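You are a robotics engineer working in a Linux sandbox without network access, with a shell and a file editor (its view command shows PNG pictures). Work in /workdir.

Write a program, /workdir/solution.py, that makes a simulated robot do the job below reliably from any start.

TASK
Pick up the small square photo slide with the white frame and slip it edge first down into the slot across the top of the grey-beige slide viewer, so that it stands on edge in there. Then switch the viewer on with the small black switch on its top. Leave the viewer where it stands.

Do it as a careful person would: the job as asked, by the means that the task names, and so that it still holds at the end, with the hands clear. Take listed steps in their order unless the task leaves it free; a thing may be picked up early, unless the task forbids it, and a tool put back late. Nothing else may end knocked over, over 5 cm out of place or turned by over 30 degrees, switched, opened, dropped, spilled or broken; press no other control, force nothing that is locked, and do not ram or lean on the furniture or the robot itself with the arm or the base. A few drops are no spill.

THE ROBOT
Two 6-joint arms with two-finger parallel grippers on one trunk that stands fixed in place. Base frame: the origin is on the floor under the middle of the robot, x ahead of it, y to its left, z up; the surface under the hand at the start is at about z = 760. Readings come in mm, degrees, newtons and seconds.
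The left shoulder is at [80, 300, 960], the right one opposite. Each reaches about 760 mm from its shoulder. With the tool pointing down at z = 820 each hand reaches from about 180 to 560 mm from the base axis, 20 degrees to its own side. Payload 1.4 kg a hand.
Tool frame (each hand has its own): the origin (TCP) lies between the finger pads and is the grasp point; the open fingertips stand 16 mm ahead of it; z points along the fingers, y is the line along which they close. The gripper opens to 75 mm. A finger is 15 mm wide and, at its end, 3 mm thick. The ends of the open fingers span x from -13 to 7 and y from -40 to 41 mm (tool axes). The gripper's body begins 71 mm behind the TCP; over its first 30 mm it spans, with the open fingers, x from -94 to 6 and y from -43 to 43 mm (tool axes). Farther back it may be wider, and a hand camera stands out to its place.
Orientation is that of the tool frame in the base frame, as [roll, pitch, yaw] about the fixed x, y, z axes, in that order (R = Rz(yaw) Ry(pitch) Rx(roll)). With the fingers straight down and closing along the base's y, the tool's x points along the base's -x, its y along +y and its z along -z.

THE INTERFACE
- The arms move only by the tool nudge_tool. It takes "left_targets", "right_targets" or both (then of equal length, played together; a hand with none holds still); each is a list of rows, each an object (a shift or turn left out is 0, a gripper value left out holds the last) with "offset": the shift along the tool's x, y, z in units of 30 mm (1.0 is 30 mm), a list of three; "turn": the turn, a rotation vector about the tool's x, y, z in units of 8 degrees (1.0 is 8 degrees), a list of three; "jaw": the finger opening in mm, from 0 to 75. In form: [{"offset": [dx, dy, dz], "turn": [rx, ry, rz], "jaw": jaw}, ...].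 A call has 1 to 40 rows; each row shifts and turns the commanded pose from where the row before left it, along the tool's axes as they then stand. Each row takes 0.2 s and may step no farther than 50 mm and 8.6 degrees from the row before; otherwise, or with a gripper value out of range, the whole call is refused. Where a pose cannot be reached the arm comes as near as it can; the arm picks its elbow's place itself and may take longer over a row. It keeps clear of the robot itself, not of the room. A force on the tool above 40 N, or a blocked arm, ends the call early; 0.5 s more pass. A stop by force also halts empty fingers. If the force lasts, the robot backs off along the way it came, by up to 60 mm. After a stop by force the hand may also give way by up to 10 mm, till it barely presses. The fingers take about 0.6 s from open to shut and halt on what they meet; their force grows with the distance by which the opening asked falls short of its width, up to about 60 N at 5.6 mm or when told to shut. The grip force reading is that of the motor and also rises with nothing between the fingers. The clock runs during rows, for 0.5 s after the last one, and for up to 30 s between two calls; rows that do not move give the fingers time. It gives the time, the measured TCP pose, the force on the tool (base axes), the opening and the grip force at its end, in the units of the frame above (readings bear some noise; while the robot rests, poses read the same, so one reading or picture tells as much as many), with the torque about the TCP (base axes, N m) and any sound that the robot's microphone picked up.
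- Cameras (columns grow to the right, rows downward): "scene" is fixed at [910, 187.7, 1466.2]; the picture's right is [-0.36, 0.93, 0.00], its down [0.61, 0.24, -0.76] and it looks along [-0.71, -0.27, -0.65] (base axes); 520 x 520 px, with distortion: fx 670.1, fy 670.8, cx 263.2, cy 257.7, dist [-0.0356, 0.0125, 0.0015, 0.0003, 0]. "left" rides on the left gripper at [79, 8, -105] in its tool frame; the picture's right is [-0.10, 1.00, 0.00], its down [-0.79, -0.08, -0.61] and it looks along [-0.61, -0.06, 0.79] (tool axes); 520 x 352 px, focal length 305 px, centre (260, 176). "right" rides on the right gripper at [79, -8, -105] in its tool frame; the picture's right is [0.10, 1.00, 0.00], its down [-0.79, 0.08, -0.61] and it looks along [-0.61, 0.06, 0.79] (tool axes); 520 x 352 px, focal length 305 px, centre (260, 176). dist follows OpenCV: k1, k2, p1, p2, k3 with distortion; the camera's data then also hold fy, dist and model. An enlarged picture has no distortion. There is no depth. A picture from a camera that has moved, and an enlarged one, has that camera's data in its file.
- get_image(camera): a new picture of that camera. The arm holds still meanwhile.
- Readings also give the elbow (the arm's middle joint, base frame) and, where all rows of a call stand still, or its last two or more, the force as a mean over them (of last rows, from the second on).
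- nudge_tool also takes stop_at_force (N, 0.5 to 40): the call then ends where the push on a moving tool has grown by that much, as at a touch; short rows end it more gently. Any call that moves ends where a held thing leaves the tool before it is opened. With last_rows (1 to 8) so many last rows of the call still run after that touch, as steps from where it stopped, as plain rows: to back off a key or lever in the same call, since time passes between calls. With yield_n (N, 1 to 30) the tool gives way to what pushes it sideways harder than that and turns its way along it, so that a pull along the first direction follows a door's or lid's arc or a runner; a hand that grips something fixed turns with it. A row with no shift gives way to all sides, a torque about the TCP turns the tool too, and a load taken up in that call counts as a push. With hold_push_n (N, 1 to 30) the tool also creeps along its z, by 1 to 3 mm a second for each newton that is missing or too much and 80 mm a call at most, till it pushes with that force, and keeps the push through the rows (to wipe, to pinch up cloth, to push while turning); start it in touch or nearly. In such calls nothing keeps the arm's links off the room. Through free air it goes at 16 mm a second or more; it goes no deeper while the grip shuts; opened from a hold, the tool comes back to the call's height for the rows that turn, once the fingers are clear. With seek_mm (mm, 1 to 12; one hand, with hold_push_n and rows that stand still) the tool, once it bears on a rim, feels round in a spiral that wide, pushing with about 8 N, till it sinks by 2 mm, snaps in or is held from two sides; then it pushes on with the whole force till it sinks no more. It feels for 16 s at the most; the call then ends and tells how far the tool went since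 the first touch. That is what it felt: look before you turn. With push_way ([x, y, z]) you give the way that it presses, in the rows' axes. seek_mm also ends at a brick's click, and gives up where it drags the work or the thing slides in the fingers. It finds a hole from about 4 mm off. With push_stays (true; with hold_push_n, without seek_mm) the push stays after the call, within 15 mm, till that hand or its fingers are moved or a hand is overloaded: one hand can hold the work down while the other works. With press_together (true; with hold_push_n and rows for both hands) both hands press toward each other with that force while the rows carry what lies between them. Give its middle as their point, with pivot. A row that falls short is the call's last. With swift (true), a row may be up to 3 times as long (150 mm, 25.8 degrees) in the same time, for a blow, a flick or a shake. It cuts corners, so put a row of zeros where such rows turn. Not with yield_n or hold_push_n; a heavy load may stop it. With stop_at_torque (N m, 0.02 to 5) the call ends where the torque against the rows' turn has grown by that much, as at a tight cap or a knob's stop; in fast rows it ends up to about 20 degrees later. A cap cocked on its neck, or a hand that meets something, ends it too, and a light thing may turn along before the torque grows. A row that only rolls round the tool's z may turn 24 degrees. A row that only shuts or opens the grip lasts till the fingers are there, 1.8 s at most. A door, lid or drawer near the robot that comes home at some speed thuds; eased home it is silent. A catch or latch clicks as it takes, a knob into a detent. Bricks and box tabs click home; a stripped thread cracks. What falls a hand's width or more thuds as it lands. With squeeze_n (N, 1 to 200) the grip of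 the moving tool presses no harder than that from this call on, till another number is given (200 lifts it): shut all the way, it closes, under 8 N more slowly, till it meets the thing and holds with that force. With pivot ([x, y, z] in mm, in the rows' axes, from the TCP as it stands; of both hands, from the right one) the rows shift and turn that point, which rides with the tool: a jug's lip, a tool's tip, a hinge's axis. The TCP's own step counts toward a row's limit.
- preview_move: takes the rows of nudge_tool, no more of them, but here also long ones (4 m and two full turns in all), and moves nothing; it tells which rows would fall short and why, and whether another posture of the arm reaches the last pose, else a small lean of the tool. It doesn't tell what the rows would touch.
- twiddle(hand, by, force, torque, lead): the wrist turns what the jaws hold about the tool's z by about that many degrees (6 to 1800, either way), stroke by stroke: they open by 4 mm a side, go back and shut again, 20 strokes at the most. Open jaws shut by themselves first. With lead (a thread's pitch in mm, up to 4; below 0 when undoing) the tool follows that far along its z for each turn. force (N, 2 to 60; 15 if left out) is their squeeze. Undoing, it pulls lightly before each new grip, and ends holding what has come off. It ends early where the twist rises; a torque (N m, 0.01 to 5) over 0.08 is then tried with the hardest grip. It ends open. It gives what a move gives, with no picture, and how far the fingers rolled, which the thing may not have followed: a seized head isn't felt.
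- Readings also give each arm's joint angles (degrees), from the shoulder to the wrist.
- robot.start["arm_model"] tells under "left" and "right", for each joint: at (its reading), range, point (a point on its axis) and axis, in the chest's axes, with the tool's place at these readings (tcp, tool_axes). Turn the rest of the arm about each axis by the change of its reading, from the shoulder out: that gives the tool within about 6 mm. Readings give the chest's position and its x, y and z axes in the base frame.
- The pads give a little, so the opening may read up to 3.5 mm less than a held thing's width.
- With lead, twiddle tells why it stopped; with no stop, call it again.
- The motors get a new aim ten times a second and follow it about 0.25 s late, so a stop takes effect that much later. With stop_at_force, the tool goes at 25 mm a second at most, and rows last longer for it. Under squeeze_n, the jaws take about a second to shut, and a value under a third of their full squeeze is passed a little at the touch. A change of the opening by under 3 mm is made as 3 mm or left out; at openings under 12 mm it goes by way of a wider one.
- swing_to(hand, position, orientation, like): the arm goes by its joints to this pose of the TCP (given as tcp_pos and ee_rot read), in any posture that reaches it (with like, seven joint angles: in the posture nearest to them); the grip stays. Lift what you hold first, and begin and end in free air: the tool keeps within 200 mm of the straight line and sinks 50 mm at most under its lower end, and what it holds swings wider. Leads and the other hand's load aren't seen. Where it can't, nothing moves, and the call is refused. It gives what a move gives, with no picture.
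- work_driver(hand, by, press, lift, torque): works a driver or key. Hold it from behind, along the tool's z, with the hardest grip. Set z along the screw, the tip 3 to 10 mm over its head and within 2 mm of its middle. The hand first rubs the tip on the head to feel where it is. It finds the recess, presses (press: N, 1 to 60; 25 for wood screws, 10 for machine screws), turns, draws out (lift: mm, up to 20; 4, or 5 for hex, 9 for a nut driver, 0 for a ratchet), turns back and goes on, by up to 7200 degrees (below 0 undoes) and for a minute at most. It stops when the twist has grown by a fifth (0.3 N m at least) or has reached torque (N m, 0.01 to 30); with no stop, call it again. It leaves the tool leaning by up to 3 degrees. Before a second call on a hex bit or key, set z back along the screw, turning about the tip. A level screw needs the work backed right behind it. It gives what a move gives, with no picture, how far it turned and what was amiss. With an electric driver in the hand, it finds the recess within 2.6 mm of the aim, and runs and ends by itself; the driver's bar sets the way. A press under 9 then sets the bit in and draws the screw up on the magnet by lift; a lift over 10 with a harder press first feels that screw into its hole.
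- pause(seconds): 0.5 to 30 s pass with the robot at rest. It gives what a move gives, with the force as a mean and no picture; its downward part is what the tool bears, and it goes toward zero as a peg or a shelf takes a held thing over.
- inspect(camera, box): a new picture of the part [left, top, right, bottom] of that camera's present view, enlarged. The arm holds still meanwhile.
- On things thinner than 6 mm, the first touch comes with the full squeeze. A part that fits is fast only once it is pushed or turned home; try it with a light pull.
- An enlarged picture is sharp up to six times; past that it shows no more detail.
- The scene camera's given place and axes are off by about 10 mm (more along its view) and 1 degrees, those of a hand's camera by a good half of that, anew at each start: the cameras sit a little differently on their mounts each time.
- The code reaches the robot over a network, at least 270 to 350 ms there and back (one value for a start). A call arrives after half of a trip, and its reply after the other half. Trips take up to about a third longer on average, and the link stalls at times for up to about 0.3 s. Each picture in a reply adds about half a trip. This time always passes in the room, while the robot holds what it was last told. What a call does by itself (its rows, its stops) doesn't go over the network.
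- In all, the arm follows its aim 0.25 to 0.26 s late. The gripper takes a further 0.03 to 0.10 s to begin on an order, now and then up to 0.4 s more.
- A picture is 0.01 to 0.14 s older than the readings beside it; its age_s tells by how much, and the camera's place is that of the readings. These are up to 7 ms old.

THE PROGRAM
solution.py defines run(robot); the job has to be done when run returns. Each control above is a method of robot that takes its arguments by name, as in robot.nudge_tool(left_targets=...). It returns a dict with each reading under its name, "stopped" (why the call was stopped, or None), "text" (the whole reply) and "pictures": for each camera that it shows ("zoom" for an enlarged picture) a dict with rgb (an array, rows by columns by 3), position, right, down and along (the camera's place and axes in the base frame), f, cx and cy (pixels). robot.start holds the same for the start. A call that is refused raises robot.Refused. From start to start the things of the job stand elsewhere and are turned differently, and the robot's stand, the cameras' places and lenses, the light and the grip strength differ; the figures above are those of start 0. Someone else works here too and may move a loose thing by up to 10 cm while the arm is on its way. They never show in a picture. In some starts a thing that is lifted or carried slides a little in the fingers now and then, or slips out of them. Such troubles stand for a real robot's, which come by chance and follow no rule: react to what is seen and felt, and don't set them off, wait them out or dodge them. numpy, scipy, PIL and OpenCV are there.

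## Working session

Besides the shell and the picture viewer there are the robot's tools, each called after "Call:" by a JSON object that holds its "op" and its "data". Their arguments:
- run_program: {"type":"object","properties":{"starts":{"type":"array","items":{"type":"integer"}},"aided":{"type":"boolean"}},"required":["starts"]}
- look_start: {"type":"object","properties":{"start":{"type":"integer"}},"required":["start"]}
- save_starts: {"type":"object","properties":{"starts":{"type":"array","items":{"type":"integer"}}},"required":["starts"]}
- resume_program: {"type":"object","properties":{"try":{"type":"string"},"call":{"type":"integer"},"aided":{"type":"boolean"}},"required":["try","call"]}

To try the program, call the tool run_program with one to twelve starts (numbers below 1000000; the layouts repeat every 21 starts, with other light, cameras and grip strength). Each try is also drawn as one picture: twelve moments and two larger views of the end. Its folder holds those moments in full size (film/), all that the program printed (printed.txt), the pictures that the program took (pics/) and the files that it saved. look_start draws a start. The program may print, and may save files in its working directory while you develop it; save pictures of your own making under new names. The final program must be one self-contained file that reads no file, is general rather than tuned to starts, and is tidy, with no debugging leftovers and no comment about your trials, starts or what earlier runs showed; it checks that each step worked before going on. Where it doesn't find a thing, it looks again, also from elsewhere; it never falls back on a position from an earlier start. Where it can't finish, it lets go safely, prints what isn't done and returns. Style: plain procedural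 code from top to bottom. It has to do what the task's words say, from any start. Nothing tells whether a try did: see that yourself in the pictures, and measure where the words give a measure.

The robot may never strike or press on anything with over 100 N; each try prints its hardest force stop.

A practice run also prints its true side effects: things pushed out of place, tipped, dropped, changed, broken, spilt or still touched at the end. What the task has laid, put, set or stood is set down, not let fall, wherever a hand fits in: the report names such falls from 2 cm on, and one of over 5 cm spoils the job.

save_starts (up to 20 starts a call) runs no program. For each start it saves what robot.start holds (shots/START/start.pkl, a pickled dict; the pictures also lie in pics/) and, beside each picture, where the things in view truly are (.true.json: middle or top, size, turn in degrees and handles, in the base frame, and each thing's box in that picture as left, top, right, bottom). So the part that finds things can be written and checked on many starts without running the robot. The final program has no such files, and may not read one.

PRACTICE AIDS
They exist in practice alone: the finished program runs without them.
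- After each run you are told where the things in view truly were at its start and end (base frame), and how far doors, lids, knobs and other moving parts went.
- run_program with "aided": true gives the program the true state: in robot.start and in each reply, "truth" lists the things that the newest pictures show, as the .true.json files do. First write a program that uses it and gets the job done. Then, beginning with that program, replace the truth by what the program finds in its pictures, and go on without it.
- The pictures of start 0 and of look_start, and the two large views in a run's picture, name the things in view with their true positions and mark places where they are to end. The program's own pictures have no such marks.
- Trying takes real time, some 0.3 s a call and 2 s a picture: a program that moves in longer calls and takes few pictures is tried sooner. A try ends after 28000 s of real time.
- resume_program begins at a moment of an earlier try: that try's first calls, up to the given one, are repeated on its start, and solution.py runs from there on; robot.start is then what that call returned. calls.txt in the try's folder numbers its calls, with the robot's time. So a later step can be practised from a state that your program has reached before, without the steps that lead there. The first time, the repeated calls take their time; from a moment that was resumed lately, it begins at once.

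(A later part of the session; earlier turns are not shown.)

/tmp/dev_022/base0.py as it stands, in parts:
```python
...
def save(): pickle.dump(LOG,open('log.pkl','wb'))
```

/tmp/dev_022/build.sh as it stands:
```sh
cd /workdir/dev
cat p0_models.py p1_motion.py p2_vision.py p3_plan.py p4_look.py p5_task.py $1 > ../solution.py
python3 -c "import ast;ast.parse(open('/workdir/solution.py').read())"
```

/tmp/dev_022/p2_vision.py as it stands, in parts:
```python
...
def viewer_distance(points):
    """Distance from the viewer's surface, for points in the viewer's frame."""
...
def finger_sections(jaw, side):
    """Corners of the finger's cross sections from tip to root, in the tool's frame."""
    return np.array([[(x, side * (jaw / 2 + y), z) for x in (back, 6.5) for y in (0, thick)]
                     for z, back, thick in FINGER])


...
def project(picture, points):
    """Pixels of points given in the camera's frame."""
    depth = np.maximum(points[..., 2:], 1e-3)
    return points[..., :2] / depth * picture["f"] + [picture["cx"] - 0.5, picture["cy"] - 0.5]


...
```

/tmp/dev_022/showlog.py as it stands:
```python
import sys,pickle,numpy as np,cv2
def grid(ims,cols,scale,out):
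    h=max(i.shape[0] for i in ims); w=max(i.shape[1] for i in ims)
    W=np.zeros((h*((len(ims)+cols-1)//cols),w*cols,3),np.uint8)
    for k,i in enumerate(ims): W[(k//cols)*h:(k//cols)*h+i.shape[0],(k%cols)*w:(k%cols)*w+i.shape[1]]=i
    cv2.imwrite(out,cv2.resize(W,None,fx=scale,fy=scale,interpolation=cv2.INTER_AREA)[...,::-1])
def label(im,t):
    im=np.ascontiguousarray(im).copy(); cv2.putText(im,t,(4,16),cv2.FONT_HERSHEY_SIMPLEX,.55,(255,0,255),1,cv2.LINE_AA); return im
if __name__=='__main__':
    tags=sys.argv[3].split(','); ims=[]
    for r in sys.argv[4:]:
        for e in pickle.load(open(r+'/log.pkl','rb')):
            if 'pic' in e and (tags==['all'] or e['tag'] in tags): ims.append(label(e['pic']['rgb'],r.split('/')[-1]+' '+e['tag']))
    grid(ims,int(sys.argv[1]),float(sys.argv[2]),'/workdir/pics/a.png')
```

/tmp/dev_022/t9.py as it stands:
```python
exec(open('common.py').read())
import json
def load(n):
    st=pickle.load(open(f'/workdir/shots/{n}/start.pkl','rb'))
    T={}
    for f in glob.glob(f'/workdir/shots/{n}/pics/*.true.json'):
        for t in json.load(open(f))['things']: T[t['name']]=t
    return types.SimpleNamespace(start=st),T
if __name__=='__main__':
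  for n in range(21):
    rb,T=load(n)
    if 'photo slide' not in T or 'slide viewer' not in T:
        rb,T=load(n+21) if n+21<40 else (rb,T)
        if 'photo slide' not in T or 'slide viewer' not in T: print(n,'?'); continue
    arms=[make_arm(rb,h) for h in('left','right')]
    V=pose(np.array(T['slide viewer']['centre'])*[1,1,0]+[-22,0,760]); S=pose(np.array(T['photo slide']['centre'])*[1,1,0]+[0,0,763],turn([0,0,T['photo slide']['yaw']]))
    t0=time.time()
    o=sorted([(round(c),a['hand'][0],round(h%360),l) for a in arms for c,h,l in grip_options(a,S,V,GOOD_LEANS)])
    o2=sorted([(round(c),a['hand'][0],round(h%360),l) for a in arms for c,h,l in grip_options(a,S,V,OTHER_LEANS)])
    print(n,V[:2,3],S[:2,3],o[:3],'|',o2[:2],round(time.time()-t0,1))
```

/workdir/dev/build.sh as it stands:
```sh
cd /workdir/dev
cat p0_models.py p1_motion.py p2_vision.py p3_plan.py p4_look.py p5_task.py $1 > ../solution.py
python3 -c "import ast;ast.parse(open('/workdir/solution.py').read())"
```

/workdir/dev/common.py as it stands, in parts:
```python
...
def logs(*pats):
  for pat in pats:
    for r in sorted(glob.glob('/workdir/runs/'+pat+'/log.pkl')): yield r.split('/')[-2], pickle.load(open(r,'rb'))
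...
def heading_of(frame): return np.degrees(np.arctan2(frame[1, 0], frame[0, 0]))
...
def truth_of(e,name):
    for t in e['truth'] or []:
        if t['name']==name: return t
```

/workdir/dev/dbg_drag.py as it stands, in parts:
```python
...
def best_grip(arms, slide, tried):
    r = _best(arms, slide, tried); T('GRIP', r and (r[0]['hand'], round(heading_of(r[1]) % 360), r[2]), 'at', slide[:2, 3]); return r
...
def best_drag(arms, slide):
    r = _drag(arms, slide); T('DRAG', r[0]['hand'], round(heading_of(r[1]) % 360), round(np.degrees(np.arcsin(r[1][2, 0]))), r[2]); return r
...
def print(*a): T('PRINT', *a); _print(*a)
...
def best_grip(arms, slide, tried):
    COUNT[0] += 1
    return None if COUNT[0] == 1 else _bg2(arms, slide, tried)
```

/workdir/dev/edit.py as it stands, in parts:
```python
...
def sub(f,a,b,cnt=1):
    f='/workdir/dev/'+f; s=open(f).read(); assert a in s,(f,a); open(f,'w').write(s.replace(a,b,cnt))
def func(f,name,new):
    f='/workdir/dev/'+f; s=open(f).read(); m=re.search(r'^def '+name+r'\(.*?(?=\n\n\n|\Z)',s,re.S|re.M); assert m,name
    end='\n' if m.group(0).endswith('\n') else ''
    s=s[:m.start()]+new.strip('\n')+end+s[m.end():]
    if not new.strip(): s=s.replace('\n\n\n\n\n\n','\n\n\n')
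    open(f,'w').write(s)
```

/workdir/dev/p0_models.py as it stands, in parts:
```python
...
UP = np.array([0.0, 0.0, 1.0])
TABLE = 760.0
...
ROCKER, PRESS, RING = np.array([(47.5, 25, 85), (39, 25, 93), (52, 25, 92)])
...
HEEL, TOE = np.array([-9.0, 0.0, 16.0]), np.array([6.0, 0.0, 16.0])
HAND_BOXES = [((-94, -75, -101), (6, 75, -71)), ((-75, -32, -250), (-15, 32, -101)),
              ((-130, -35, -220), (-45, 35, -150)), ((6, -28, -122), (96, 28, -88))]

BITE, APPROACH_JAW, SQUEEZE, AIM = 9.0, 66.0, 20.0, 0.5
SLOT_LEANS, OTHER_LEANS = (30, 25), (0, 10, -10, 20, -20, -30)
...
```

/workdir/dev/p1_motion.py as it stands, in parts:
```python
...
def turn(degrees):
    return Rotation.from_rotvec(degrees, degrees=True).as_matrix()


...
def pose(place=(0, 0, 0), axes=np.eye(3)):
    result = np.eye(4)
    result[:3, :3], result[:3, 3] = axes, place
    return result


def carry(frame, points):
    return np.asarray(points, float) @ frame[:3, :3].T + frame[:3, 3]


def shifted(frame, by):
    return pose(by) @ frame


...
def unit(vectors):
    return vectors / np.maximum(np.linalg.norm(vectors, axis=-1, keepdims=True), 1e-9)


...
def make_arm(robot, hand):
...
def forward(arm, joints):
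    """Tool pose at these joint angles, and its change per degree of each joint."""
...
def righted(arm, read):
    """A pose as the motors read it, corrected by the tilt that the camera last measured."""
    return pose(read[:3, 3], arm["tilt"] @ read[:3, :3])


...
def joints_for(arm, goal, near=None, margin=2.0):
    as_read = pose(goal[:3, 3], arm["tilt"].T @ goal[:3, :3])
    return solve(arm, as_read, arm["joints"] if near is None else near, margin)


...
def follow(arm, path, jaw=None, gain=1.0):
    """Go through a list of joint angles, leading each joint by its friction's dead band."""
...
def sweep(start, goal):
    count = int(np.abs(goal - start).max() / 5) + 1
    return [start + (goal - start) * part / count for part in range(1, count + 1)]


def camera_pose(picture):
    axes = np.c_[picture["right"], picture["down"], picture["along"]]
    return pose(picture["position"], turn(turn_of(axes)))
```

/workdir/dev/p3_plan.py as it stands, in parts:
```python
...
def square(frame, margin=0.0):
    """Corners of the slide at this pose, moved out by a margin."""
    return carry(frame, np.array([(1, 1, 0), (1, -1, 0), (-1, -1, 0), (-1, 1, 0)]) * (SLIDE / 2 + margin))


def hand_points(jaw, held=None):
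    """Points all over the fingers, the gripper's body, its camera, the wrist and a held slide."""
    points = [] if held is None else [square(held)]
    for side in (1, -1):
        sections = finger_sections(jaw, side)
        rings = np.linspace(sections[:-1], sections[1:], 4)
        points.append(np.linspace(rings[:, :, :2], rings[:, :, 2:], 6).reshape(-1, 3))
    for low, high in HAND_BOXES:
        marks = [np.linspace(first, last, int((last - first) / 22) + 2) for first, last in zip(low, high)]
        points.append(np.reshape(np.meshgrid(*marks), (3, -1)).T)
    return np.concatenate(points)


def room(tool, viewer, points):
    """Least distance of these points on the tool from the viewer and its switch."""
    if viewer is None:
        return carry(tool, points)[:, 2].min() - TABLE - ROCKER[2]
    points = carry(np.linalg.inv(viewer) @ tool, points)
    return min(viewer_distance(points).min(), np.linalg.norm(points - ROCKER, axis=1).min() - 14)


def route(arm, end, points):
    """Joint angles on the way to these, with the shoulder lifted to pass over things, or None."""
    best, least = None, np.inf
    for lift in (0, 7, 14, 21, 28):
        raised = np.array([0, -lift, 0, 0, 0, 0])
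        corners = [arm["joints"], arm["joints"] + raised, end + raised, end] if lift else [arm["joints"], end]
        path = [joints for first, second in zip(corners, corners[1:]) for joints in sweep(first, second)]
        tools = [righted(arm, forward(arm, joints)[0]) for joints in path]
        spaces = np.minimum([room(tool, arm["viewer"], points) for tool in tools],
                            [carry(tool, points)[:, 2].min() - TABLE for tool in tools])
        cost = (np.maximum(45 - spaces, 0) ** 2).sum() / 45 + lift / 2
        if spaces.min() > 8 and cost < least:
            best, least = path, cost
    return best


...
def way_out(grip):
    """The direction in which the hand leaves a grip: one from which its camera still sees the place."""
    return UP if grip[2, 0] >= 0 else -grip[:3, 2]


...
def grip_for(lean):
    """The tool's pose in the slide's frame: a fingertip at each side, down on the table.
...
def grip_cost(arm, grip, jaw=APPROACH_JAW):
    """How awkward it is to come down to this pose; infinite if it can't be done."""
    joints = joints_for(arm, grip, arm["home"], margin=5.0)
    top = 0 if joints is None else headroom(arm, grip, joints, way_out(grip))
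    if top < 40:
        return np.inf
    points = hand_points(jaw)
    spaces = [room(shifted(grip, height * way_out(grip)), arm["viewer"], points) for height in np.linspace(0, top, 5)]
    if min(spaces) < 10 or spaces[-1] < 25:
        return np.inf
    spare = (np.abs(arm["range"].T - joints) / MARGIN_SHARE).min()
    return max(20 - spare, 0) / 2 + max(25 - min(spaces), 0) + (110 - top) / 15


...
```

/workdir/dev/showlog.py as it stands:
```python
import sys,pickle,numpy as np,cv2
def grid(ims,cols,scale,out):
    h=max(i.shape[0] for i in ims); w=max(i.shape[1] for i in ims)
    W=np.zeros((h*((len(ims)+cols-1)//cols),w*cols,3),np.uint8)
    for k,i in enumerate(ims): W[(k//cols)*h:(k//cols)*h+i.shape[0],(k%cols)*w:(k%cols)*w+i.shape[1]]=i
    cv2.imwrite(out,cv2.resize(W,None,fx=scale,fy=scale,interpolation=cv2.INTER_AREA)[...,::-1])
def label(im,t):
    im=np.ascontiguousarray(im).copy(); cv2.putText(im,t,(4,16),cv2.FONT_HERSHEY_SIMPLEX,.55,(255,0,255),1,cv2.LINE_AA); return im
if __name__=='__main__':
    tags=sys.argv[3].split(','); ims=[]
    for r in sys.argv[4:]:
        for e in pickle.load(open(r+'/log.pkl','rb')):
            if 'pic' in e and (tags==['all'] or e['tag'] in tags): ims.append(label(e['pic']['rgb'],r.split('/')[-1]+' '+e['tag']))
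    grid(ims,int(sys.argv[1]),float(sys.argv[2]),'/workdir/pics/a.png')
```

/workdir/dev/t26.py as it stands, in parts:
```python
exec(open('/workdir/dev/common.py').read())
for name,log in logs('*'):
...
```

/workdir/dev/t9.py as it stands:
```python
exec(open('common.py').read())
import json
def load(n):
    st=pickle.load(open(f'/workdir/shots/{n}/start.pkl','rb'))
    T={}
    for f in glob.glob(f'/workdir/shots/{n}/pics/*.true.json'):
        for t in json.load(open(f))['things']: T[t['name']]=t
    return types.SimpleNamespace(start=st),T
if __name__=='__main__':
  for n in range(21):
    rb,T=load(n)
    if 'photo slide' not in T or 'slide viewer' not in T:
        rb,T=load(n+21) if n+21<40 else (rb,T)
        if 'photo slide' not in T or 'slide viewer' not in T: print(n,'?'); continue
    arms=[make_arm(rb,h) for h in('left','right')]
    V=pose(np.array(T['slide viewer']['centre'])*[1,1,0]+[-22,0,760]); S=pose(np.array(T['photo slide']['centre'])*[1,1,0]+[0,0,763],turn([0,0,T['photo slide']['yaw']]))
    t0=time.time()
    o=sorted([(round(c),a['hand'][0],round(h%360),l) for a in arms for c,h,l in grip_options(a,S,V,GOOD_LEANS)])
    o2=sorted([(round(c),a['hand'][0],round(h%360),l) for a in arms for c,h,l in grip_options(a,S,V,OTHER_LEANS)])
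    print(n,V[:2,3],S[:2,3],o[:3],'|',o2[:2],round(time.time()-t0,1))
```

View /workdir/runs/026_start73/film.png

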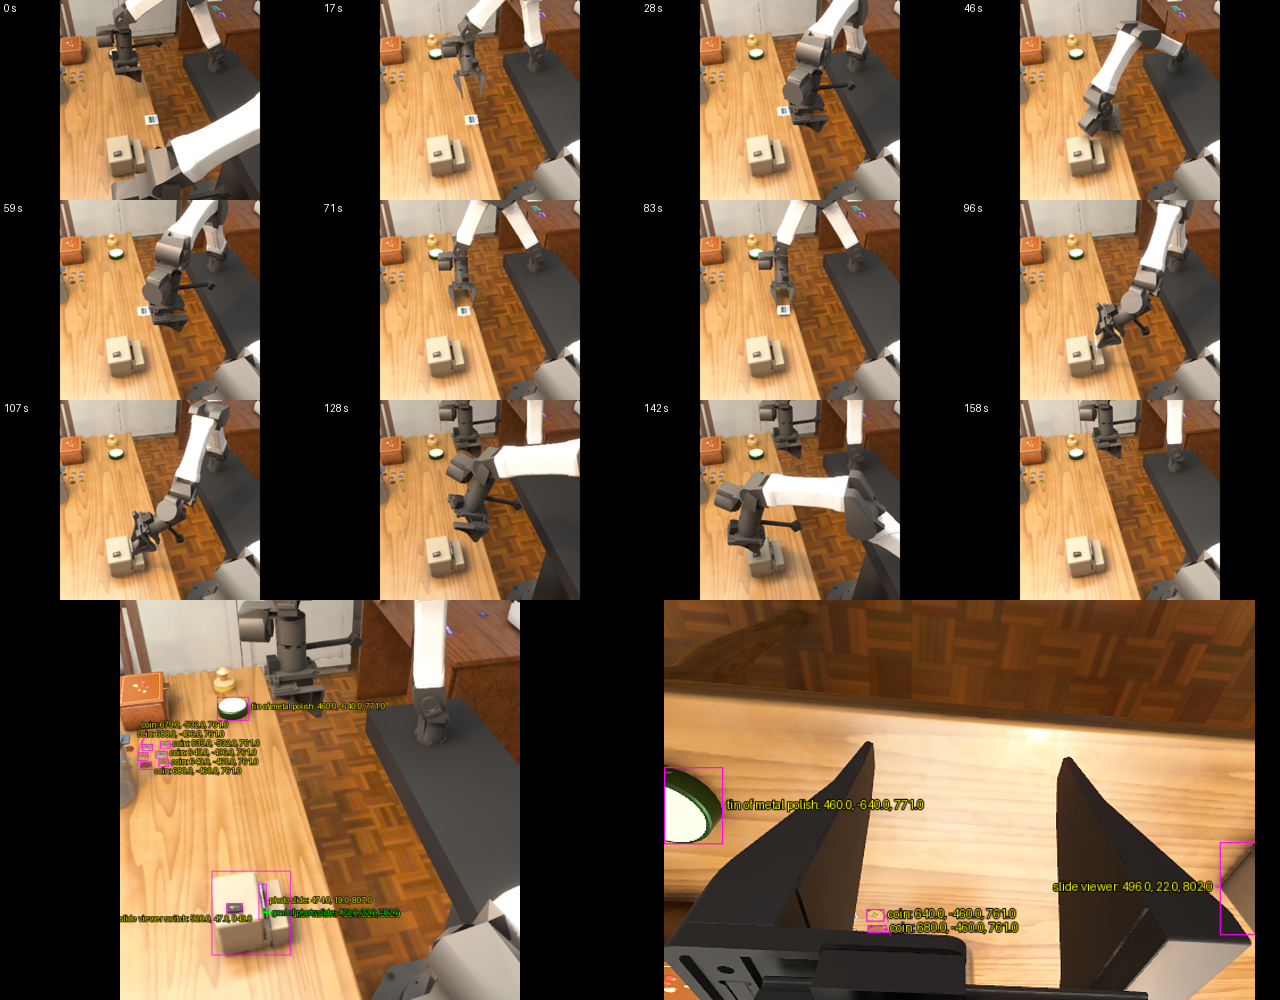

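```bash
cd /workdir && python3 - <<'EOF'
from PIL import Image
a=Image.open('runs/026_start73/film/03_46s.png'); b=Image.open('runs/026_start73/film/00_0s.png'); c=Image.open('runs/026_start73/film/09_128s.png')
print(a.size)
W=Image.new('RGB',(1500,700))
W.paste(a.crop((60,180,300,460)).resize((600,700),Image.LANCZOS),(0,0))
W.paste(c.crop((40,80,400,360)).resize((900,700),Image.LANCZOS),(600,0))
W.save('pics/a.png')
EOF
```

```text
(640, 400)
```

View /workdir/pics/a.png

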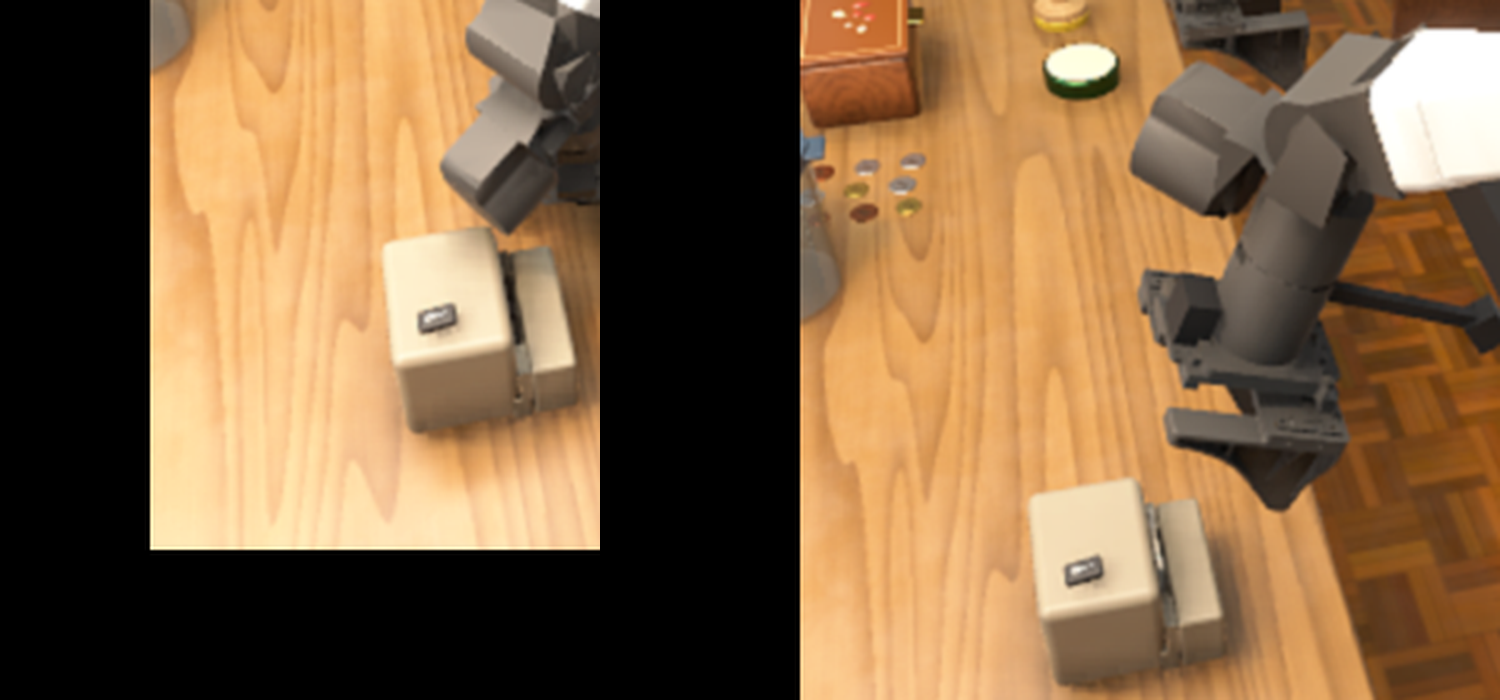

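```bash
cd /workdir && cat > dev/dbg_hand.py <<'EOF'

import pickle
def run(robot):
    arms = [make_arm(robot, hand) for hand in ("right", "left")]
    arm = arms[0]
    scene = robot.start["pictures"]["scene"]
    cam = np.array(scene["position"], float)
    out = []
    for name, axis in (("side", 1), ("front", 0)):
        best = None
        for place in ([380, -80, 980], [420, -150, 1000], [350, 0, 1000], [450, -100, 1050], [400, -200, 1050]):
            sight = unit(np.array(place) - cam)
            for sign in (1, -1):
                for roll in range(0, 360, 10):
                    a = turn(sight * roll) @ unit(np.cross(sight, UP))
                    if axis == 1: axes = np.c_[np.cross(sign * sight, a), sign * sight, a]
                    else: axes = np.c_[sign * sight, np.cross(a, sign * sight), a]
                    goal = pose(np.array(place) + axes @ [40, 0, 90], axes)
                    j = joints_for(arm, goal, arm["home"], margin=5)
                    if j is not None and goal[2, 3] > 900:
                        cost = abs(j[5]) + 30 * axes[2, 2]
                        if best is None or cost < best[0]: best = (cost, goal, j, place)
        _, goal, j, place = best
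        follow(arm, sweep(arm["joints"], j), 66)
        px = project(scene, carry(np.linalg.inv(camera_pose(scene)), place))
        r = 170 * scene["f"] / np.linalg.norm(np.array(place) - cam)
        px = np.clip(px, r, 520 - r)
        p = robot.inspect(camera="scene", box=[px[0] - r, px[1] - r, px[0] + r, px[1] + r])["pictures"]["zoom"]
        out.append((name, p, arm["read"].copy(), arm["joints"], arm["jaw"]))
        print(name, j.round())
    pickle.dump(out, open("hand.pkl", "wb"))
EOF
sh dev/build.sh dbg_hand.py
```

```text
(no output)
```

Call:
{"op": "run_program", "data": {"starts": [0], "aided": true}}

```text
start 0: the program ran to its end; ended at 13 s after 4 calls; force stops 0; side effects: none; picture: runs/027_start0/film.png
truly, at the start (base frame, mm): photo slide middle [422.0, -151.0, 761.0], turned -104.0 degrees; slide viewer slot top [471.0, 70.0, 782.0], turned 90.0 degrees; slide viewer switch middle [519.0, 95.0, 849.0], turned to -0.0 degrees (shut 0.0, open 24.0); slide viewer middle [493.0, 70.0, 802.0], turned 90.0 degrees; coin middle [640.0, -410.0, 761.0], turned -30.0 degrees; battery tester button middle [670.0, 380.0, 784.0], slid to -0.0 (shut 0.0, open 2.0); rechargeable battery middle [680.0, 320.0, 767.0], turned 90.0 degrees; rechargeable battery middle [680.0, 280.0, 767.0], turned -105.0 degrees; coin middle [680.0, -410.0, 761.0], turned -30.0 degrees; battery tester middle [690.0, 400.0, 773.0], turned -90.0 degrees; counting money jar middle [755.0, -320.0, 830.0], turned -90.0 degrees
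truly, at the end (base frame, mm): photo slide middle [422.0, -151.0, 761.0], turned -104.0 degrees; slide viewer slot top [471.0, 70.0, 782.0], turned 90.0 degrees; slide viewer switch middle [519.0, 95.0, 849.0], turned to -0.0 degrees (shut 0.0, open 24.0); slide viewer middle [493.0, 70.0, 802.0], turned 90.0 degrees; battery tester button middle [670.0, 380.0, 784.0], slid to -0.0 (shut 0.0, open 2.0); rechargeable battery middle [680.0, 320.0, 767.0], turned 90.0 degrees; rechargeable battery middle [680.0, 280.0, 767.0], turned -105.0 degrees; money jar lid middle [749.0, -320.0, 898.0], turned to -0.0 degrees (shut 0.0, open 110.0); battery tester middle [690.0, 400.0, 773.0], turned -90.0 degrees; counting money jar middle [755.0, -320.0, 830.0], turned -90.0 degrees; money jar zero button middle [780.0, -320.0, 909.0], slid to -0.0 (shut 0.0, open 2.0)
truly, parts that move: slide viewer switch turns from 0 (shut) to 24 (open) degrees: -0 at the start, -0 to -0 on the way, -0 at the end; battery tester button slides from 0 (shut) to 2 (open) mm: -0 at the start, -0 to -0 on the way, -0 at the end; money jar lid turns from 0 (shut) to 110 (open) degrees: -0 at the start, -0 to -0 on the way, -0 at the end; money jar zero button slides from 0 (shut) to 2 (open) mm: -0 at the start, -0 to -0 on the way, -0 at the end
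side [ 55.  42.  73.  80. 148. -27.]
front [ 30.  18.  95.  28. 109.  -1.]
```

```bash
cd /workdir && sh dev/build.sh dbg.py && cat > dev/t30.py <<'EOF'
import sys,pickle
src=''.join(open('/workdir/dev/'+f).read() for f in ['p0_models.py','p1_motion.py','p2_vision.py','p3_plan.py'])
exec(src)
out=pickle.load(open('/workdir/runs/027_start0/hand.pkl','rb'))
ims=[]
offs=eval(sys.argv[1]) if len(sys.argv)>1 else [(0,0),(0,0)]
for (name,p,read,j,jaw),off in zip(out,offs):
    im=np.ascontiguousarray(p['rgb']); im=np.uint8(255*(im/255.)**0.6); k=760/im.shape[0]; im=cv2.resize(im,None,fx=k,fy=k,interpolation=cv2.INTER_CUBIC)
    C=np.linalg.inv(camera_pose(p))@read
    P=lambda pts:np.int32(np.round((project(p,carry(C,pts))+0.5)*k+off))
    for low,high in HAND_BOXES:
        pts=np.reshape(np.meshgrid(*zip(low,high)),(3,-1)).T
        cv2.polylines(im,[cv2.convexHull(P(pts))],True,(255,0,0),1)
    for s in (1,-1):
        cv2.polylines(im,[cv2.convexHull(P(finger_sections(jaw,s).reshape(-1,3)))],True,(0,200,0),1)
    for z in range(0,-251,-25):
        for u in range(-150,101,25):
            q=P([u,0,z] if name=='side' else [-45,u+25,z]); cv2.circle(im,tuple(map(int,q)),3 if u%100==0 and z%100==0 and name=='side' or name!='side' and (u+25)%100==0 and z%100==0 else 1,(0,80,255),-1)
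    ims.append(im)
cv2.imwrite('/workdir/pics/a.png',np.hstack(ims)[...,::-1])
EOF
python3 dev/t30.py
```

```text
(no output)
```

View /workdir/pics/a.png

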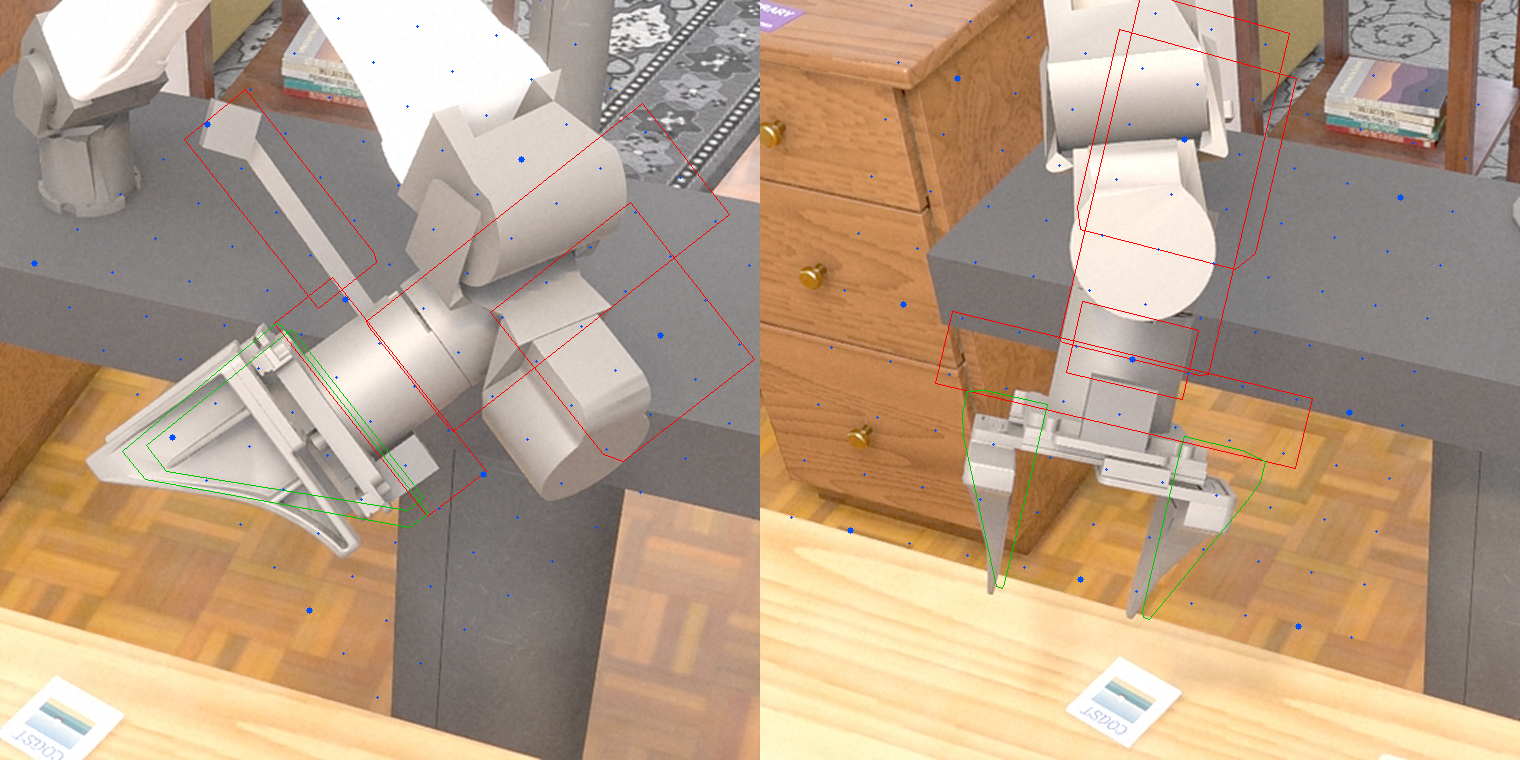

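```bash
cd /workdir && python3 dev/t30.py "[(-42,20),(-12,4)]"
```

```text
(no output)
```

View /workdir/pics/a.png

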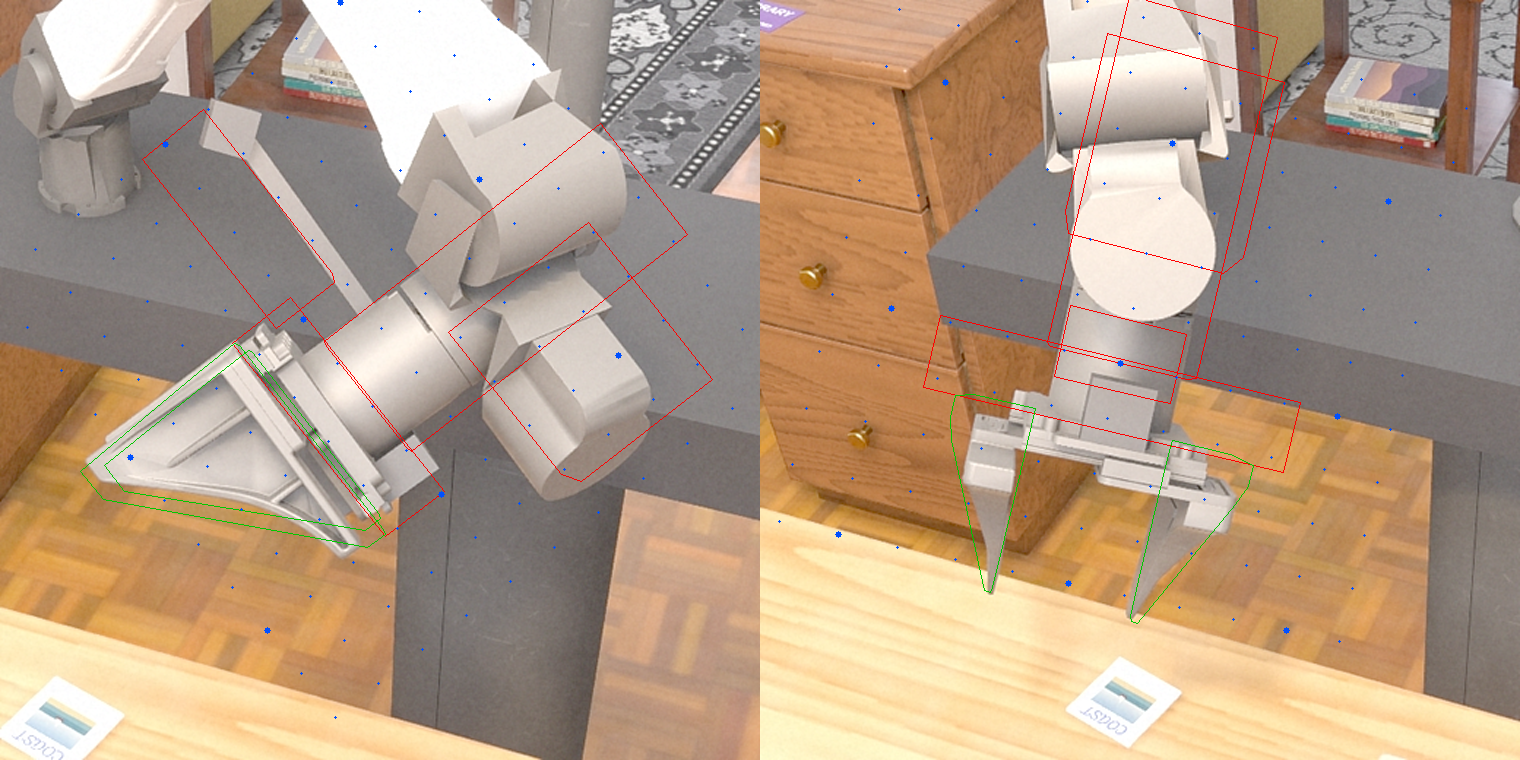

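```bash
cd /workdir && cp -r dev /tmp/dev_026 && python3 - <<'EOF'
exec(open('/workdir/dev/edit.py').read())
sub('p0_models.py','''HAND_BOXES = [((-94, -75, -101), (6, 75, -71)), ((-75, -32, -250), (-15, 32, -101)),
              ((-130, -35, -220), (-45, 35, -150)), ((6, -28, -122), (96, 28, -88))]
''','''HAND_BOXES = [((-98, -48, -101), (8, 48, -71)), ((-75, -32, -250), (-15, 32, -101)),
              ((-15, -28, -130), (96, 28, -88))]
ROLL_AXIS, WRIST_BOX = np.array([-44.0, 0.0, 0.0]), ((-94, -31, -197), (0, 31, -133))
''')
func('p3_plan.py','hand_points','''def box_points(low, high):
    marks = [np.linspace(first, last, int((last - first) / 22) + 2) for first, last in zip(low, high)]
    return np.reshape(np.meshgrid(*marks), (3, -1)).T


def hand_points(jaw, held=None):
    """Points all over the fingers, the gripper's body, its camera and a held slide."""
    points = [box_points(*box) for box in HAND_BOXES] + ([] if held is None else [square(held)])
    for side in (1, -1):
        sections = finger_sections(jaw, side)
        rings = np.linspace(sections[:-1], sections[1:], 4)
        points.append(np.linspace(rings[:, :, :2], rings[:, :, 2:], 6).reshape(-1, 3))
    return np.concatenate(points)


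def with_wrist(points, joints):
    """These points on the tool and those of the wrist's motor, which does not roll with it."""
    return np.r_[points, box_points(*WRIST_BOX) @ turn([0, 0, joints[5]]) + ROLL_AXIS]
''')
func('p3_plan.py','room','''def room(viewer, points):
    """Least distance of these points from the viewer and its switch."""
    if viewer is None:
        return points[:, 2].min() - TABLE - ROCKER[2]
    points = carry(np.linalg.inv(viewer), points)
    return min(viewer_distance(points).min(), np.linalg.norm(points - ROCKER, axis=1).min() - 14)
''')
sub('p3_plan.py','''        tools = [righted(arm, forward(arm, joints)[0]) for joints in path]
        spaces = np.minimum([room(tool, arm["viewer"], points) for tool in tools],
                            [carry(tool, points)[:, 2].min() - TABLE for tool in tools])
''','''        hands = [carry(righted(arm, forward(arm, joints)[0]), with_wrist(points, joints)) for joints in path]
        spaces = np.array([min(room(arm["viewer"], hand), hand[:, 2].min() - TABLE) for hand in hands])
''')
sub('p3_plan.py','''    points = hand_points(jaw)
    spaces = [room(shifted(grip, height * way_out(grip)), arm["viewer"], points) for height in np.linspace(0, top, 5)]
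''','''    hand = carry(grip, with_wrist(hand_points(jaw), joints))
    spaces = [room(arm["viewer"], hand + height * way_out(grip)) for height in np.linspace(0, top, 5)]
''')
EOF
sh dev/build.sh dbg.py; cat dev/t27.py; cat dev/common.py | head -40
```

```text
import os; os.chdir('/workdir/dev')
exec(open('t9.py').read().split("if __name__")[0])
rng=np.random.default_rng(int(sys.argv[1]))
res=[]
for n in range(21):
    rb,T=load(n)
    for k in range(3):
        arms=[make_arm(rb,h) for h in('right','left')]
        V=pose(np.array(T['slide viewer']['centre'])*[1,1,0]+[-22.5,0,760])
        for a in arms: a['viewer']=V; a['tilt']=turn([*rng.normal(0,2.5,2),0])
        while True:
            an=rng.uniform(0,6.283); p=np.array(T['photo slide']['centre'])*[1,1,0]+[0,0,761.5]+rng.uniform(60,95)*np.array([np.cos(an),np.sin(an),0])
            q=carry(np.linalg.inv(V),p)+[0,0,10]
            if viewer_distance(q)>45 and q[0]>-95: break
        S=pose(p,turn([0,0,T['photo slide']['yaw']]))
        t0=time.time()
        try:
            a,side,lean=best_grip(arms,S,[]); c=grip_cost(a,side@grip_for(lean),V); r=(a['hand'],round(heading_of(side)%360),lean,round(c))
        except Setback: r=None
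        print(n,V[:2,3],p[:2].round(),round(viewer_distance(q)),r,round(time.time()-t0,1)) if r is None or r[3]>14 else 0
        res.append(r)
print(sum(r is None for r in res),len(res),sum(r is not None and r[2] in SLOT_LEANS for r in res))
import pickle,glob,types,sys,time,warnings
for f in ['p0_models','p1_motion','p2_vision','p3_plan','p4_look']: exec(open(f'/workdir/dev/{f}.py').read())
from showlog import grid,label
np.set_printoptions(precision=2,suppress=True,linewidth=200)
def logs(*pats):
  for pat in pats:
    for r in sorted(glob.glob('/workdir/runs/'+pat+'/log.pkl')): yield r.split('/')[-2], pickle.load(open(r,'rb'))
def draw(im,pic,frame,edges,col=(0,255,0)):
    for e in edges:
        a,b=project(pic,carry(frame,e[:6].reshape(2,3)))
        cv2.line(im,tuple(np.int32(np.clip(a,-2000,2000)*16)),tuple(np.int32(np.clip(b,-2000,2000)*16)),col if e[6]<.5 else (0,128,255),1,cv2.LINE_AA,4)
def heading_of(frame): return np.degrees(np.arctan2(frame[1, 0], frame[0, 0]))
def pic_of(e):
    p=dict(e['pic']); c=p['rgb'].astype(np.float32); m=np.unpackbits(e['mask'])[:c.shape[0]*c.shape[1]].reshape(c.shape[:2]); c[m>0]=np.nan; p['clear']=c; return p
def truth_of(e,name):
    for t in e['truth'] or []:
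        if t['name']==name: return t
```

```bash
cd /workdir/dev && cat > t31.py <<'EOF'
exec(open('/workdir/dev/common.py').read())
for name,L in logs('022_*','023_*','024_*','025_*','026_*'):
    rows=[]
    for e in L:
        v=truth_of(e,'slide viewer')
        if not v or not e['tag'].startswith(('pick','lay','drag')): continue
        V=pose(np.array(v['centre'])*[1,1,0]+[-22.5,0,760])
        pts=hand_points(e['jaw'])
        rows.append((room(V,carry(e['tool'],with_wrist(pts,e['joints']))),room(V,carry(e['tool'],pts))))
    vs=[truth_of(e,'slide viewer')['centre'] for e in L if truth_of(e,'slide viewer')]
    mv=[(L[i]['tag'],np.subtract(truth_of(L[i],'slide viewer')['centre'],vs[0])[:2]) for i in range(len(L)) if truth_of(L[i],'slide viewer') and np.abs(np.subtract(truth_of(L[i],'slide viewer')['centre'],vs[0])).max()>1.5][:1]
    m=np.min(rows,axis=0)
    if m[0]<35 or mv: print(name,m.round(),mv)
EOF
python3 t31.py
cat > t27.py <<'EOF'
import os; os.chdir('/workdir/dev')
exec(open('t9.py').read().split("if __name__")[0])
rng=np.random.default_rng(int(sys.argv[1]))
res=[]
for n in range(21):
    rb,T=load(n)
    for k in range(4):
        arms=[make_arm(rb,h) for h in('right','left')]
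        V=pose(np.array(T['slide viewer']['centre'])*[1,1,0]+[-22.5,0,760])
        for a in arms: a['viewer']=V; a['tilt']=turn([*rng.normal(0,2.0,2),0])
        while True:
            an=rng.uniform(0,6.283); p=np.array(T['photo slide']['centre'])*[1,1,0]+[0,0,761.5]+(k>0)*rng.uniform(60,95)*np.array([np.cos(an),np.sin(an),0])
            q=carry(np.linalg.inv(V),p)+[0,0,10]
            if k==0 or viewer_distance(q)>45 and q[0]>-105: break
        S=pose(p,turn([0,0,T['photo slide']['yaw']]))
        t0=time.time()
        c=best_grip(arms,S,[]); r=None; d=''
        if c: a,side,lean=c; r=(a['hand'],round(heading_of(side)%360),lean,round(grip_cost(a,side@grip_for(lean))))
        else:
            try: a,touch,by=best_drag(arms,S); d=(a['hand'],by.round())
            except Setback as e: d=e
        print(n,k,V[:2,3],p[:2].round(),round(viewer_distance(q)),r,d,round(time.time()-t0,1)) if r is None or r[3]>22 else 0
        res.append(r)
print(sum(r is None for r in res),len(res),sum(r is not None and r[2] in SLOT_LEANS for r in res))
EOF
(python3 t27.py 1 > /tmp/a1 2>&1 &  python3 t27.py 2 > /tmp/a2 2>&1; wait); cat /tmp/a1 /tmp/a2
```

```text
022_start49 [34. 34.] [('switch_on.rocker_is_on', array([3., 0.]))]
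022_start51 [-13. -13.] [('pick', array([0., 2.]))]
022_start52 [23. 58.] []
022_start55 [28. 28.] [('enter_slot.check_hold', array([3., 0.]))]
023_start53 [31. 31.] []
024_start51 [66. 66.] [('face_viewer', array([2., 0.]))]
024_start60 [48. 48.] [('switch_on.rocker_is_on', array([2., 0.]))]
024_start61 [21. 21.] []
025_start63 [42. 42.] [('enter_slot.check_hold', array([2., 0.]))]
026_start73 [ 2. 30.] [('pick', array([3., 2.]))]
026_start76 [30. 30.] []
7 3 [520.5  20. ] [569. -89.] 59 None ('right', array([-38., -65.,   0.])) 3.1
9 1 [520.5  20. ] [ 635. -128.] 106 None ('right', array([-72., -19.,   0.])) 3.1
11 3 [470.5  70. ] [654. -39.] 123 None ('right', array([-65., -38.,   0.])) 3.1
13 2 [420.5  20. ] [530. -63.] 48 None ('right', array([-53., -53.,   0.])) 3.4
13 3 [420.5  20. ] [554. -62.] 66 None ('right', array([-53., -53.,   0.])) 3.4
5 84 53
7 1 [520.5  20. ] [522. -87.] 58 None ('right', array([ -0., -75.,   0.])) 3.3
7 2 [520.5  20. ] [512. -79.] 49 None ('right', array([ -0., -75.,   0.])) 3.3
9 1 [520.5  20. ] [ 655. -200.] 181 None ('right', array([-72.,  19.,   0.])) 3.0
3 84 51
```

```bash
cd /workdir/dev && cat > t32.py <<'EOF'
exec(open('/workdir/dev/common.py').read())
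for name,L in logs(sys.argv[1]):
    for i,e in enumerate(L):
        v=truth_of(e,'slide viewer')
        if not v or not e['tag'].startswith(('pick','lay','drag','survey')): continue
        V=pose(np.array(v['centre'])*[1,1,0]+[-22.5,0,760])
        pts=with_wrist(hand_points(e['jaw']),e['joints']); d=viewer_distance(carry(np.linalg.inv(V)@e['tool'],pts))
        print(i,e['tag'],e['tool'][:3,3].round(),round(d.min()),pts[d.argmin()].round(),v['centre'])
EOF
python3 t32.py 022_start51 | head -24; grep -E "GRIP|PRINT|STOP" ../runs/022_start51/trace.txt | cut -c1-150; diff <(sed -n '/^def grip_cost/,/^def best_grip/p' /tmp/dev_022/p3_plan.py) <(sed -n '/^def grip_cost/,/^def best_grip/p' p3_plan.py)
```

```text
0 survey [330.  15. 931.] 182 [ -9. -40.  16.] [543.0, 20.0, 802.0]
1 survey [ 330. -151.  929.] 198 [-94.  66. -62.] [543.0, 20.0, 802.0]
2 survey [379. -76. 919.] 138 [-9. 40. 16.] [543.0, 20.0, 802.0]
3 survey [270. -40. 933.] 222 [-94.  66. -62.] [543.0, 20.0, 802.0]
4 survey [ 379. -234.  912.] 203 [-87.  66. -59.] [543.0, 20.0, 802.0]
5 survey [ 439. -158.  921.] 135 [-9. 40. 16.] [543.0, 20.0, 802.0]
6 pick [ 579. -151.  899.] 102 [-9. 36. 16.] [543.0, 20.0, 802.0]
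7 pick [ 584. -137.  814.] 54 [-55.  56. -39.] [543.0, 20.0, 802.0]
8 survey [330.  12. 928.] 180 [ -9. -38.  16.] [543.0, 20.0, 802.0]
9 survey [ 332. -150.  933.] 199 [-9. 40. 16.] [543.0, 20.0, 802.0]
10 pick [522. -82. 913.] 70 [-9. 33. 16.] [543.0, 20.0, 802.0]
11 survey [331.  16. 929.] 180 [ -9. -40.  16.] [543.0, 20.0, 802.0]
12 survey [ 330. -151.  932.] 201 [-94.  66. -62.] [543.0, 20.0, 802.0]
13 pick [525. -85. 900.] 59 [-9. 33. 16.] [543.0, 20.0, 802.0]
14 survey [332.  16. 926.] 177 [ -9. -40.  16.] [543.0, 20.0, 802.0]
15 survey [ 329. -149.  932.] 201 [-9. 40. 16.] [543.0, 20.0, 802.0]
16 pick [526. -88. 876.] 32 [ 6. 36. 16.] [543.0, 20.0, 802.0]
17 pick [538. -69. 812.] -10 [  6.  50. -22.] [543.0, 20.0, 802.0]
18 pick [535. -74. 788.] -13 [  6.  59. -45.] [543.0, 21.0, 802.0]
19 pick [533. -79. 789.] -9 [  6.  59. -45.] [543.0, 21.0, 802.0]
20 pick [535. -82. 788.] -7 [  6.  61. -52.] [543.0, 21.0, 802.0]
21 pick [535. -82. 783.] -8 [  6.  61. -55.] [543.0, 21.0, 802.0]
22 survey [327.  16. 932.] 185 [-9. 40. 16.] [543.0, 21.0, 802.0]
23 survey [ 331. -152.  930.] 200 [-94.  66. -62.] [543.0, 21.0, 802.0]
GRIP right 239 -20 at [ 575.7 -148.3]
PRINT Looking again: the slide is not where it was
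GRIP right 240 -20 at [523.6 -84. ]
PRINT Looking again: the slide is not where it was
GRIP right 240 -30 at [527.2 -83. ]
PRINT Looking again: the slide is not where it was
GRIP right 150 -10 at [521.6 -85. ]
PRINT Looking again: the slide is not where it was
GRIP right 149 -10 at [525.8 -83.8]
PRINT Looking again: the slide is not where it was
GRIP right 240 -30 at [526.3 -83.6]
PRINT Looking again: the slide is not where it was
GRIP right 240 -10 at [522.3 -85.3]
GRIP right 94 30 at [ 490.3 -217.8]
PRINT Looking again: the slide is not where it was
GRIP right 94 30 at [ 499.8 -222.4]
PRINT Looking again: the slide is not where it was
GRIP right 273 30 at [ 493.3 -220. ]
PRINT Looking again: there is no clear way to a pose
PRINT Looking again: the switch did not flip
PRINT Looking again: the switch did not flip
PRINT Looking again: the switch did not flip
PRINT Looking again: the switch's mark is not seen
PRINT Looking again: the switch did not flip
PRINT Not done: the viewer is not switched on: the switch could not be pressed
1,2c1,2
< def grip_cost(arm, grip, viewer):
<     """How awkward it is to come straight down to this pose; infinite if it can't be done."""
---
> def grip_cost(arm, grip, jaw=APPROACH_JAW):
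>     """How awkward it is to come down to this pose; infinite if it can't be done."""
4c4
<     top = 0 if joints is None else headroom(arm, grip, joints)
---
>     top = 0 if joints is None else headroom(arm, grip, joints, way_out(grip))
7,9c7,9
<     points = hand_points(APPROACH_JAW)
<     spaces = [room(shifted(grip, height * UP), viewer, points) for height in np.linspace(0, top, 5)]
<     if min(spaces) < 8 or spaces[-1] < 25:
---
>     hand = carry(grip, with_wrist(hand_points(jaw), joints))
>     spaces = [room(arm["viewer"], hand + height * way_out(grip)) for height in np.linspace(0, top, 5)]
>     if min(spaces) < 10 or spaces[-1] < 25:
11c11,12
<     return np.abs(joints - arm["home"]).max() / 20 + max(25 - min(spaces), 0) + (110 - top) / 15
---
>     spare = (np.abs(arm["range"].T - joints) / MARGIN_SHARE).min()
>     return max(20 - spare, 0) / 2 + max(25 - min(spaces), 0) + (110 - top) / 15
```

```bash
cd /workdir && python3 - <<'EOF'
import glob,re,numpy as np
n=0
for d in sorted(glob.glob('runs/02[0-6]_*')):
    try: L=open(d+'/trace.txt').read().split('\n')
    except: continue
    n+=1; out=[]
    for i,l in enumerate(L):
        m=re.search(r'held change \[([^\]]*)\]',l)
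        if m:
            v=np.array(m.group(1).split(),float); tag=L[i-1].split()[1]
            first=not any('held change' in x for x in L[max(i-3,0):i-1]) and tag.startswith('pick')
            if not first and (np.abs(v[:3]).max()>1.5 or np.abs(v[3:]).max()>3): out.append((tag,v.tolist()))
        if l.startswith('STOP') and 'left' in l and 'force' not in l: out.append(l[5:60])
        elif l.startswith('STOP') and 'force' not in l: out.append(l[5:60])
    if out: print(d,out)
print(n)
EOF
```

```text
runs/020_start0 [('enter_slot.check_hold', [-0.1, -0.0, -0.3, 0.1, -6.3, 0.1])]
runs/022_start49 [('enter_slot.check_hold', [-0.1, 0.0, -0.2, -0.7, -6.3, -0.0])]
runs/022_start50 [('present.check_hold', [-0.0, -0.0, -2.6, 0.7, 0.6, 0.1])]
runs/022_start51 [('pick.check_hold', [0.6, 0.6, -0.4, -0.3, 3.5, 1.6])]
runs/022_start52 ['pick stopped in row 8 (right hand): the held thing left', ('enter_slot.check_hold', [-0.1, 0.0, 0.1, -0.9, -6.1, 0.0])]
runs/022_start54 [('present.check_hold', [0.1, -0.0, -2.0, 0.1, 3.9, 0.0]), ('enter_slot.check_hold', [0.1, -0.0, -0.7, -0.3, -6.7, 0.1])]
runs/022_start55 [('pick.check_hold', [-0.2, -0.0, -1.7, 0.1, 2.1, -0.1]), ('pick.check_hold', [0.5, -0.3, -2.4, 0.0, 4.4, -1.1]), 'present stopped in row 14 (right hand): the held thing ', ('enter_slot.check_hold', [-0.1, 0.0, -0.1, 0.1, -6.7, 0.0])]
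runs/023_start49 [('enter_slot.check_hold', [-0.2, -0.0, -0.3, -0.1, -6.4, 0.2])]
runs/023_start51 ['pick stopped in row 6 (right hand): the held thing left', 'pick stopped in row 5 (right hand): the held thing left', ('enter_slot.check_hold', [-0.1, 0.0, -0.1, -0.6, -6.5, -0.0])]
runs/024_start51 ['pick stopped in row 5 (right hand): the held thing left']
runs/024_start57 [('enter_slot.check_hold', [-0.1, -0.0, 0.1, -0.6, -7.0, 0.2])]
runs/024_start60 [('enter_slot.check_hold', [-0.1, -0.0, -0.2, 0.8, -6.3, -0.1])]
runs/024_start62 [('enter_slot.check_hold', [-0.2, -0.0, -0.2, -1.1, -7.5, 0.2])]
runs/025_start63 [('lay_down.check_hold', [0.2, -0.0, -1.3, -0.2, -3.2, 0.4])]
runs/025_start65 [('enter_slot.check_hold', [-0.2, 0.0, 0.1, 0.4, -6.3, -0.2])]
runs/026_start66 [('enter_slot.check_hold', [-0.1, -0.0, -0.2, -0.5, -6.5, 0.2])]
runs/026_start67 [('enter_slot.check_hold', [-0.2, 0.0, -0.0, 0.2, -6.7, -0.1])]
runs/026_start69 [('enter_slot.check_hold', [-0.1, -0.0, -0.5, -0.9, -6.5, 0.2])]
runs/026_start70 [('enter_slot.check_hold', [-0.3, 0.0, 0.4, -0.5, -7.2, 0.3])]
runs/026_start71 [('enter_slot.check_hold', [-0.1, 0.0, -0.2, -0.5, -6.2, -0.0])]
runs/026_start73 [('enter_slot.check_hold', [-0.1, -0.0, 0.4, -1.8, -7.7, 0.1])]
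runs/026_start74 [('enter_slot.check_hold', [-0.1, -0.0, -0.4, -0.6, -6.6, 0.3])]
runs/026_start75 [('enter_slot.check_hold', [-0.2, 0.0, -0.2, -0.3, -7.3, 0.2])]
36
```

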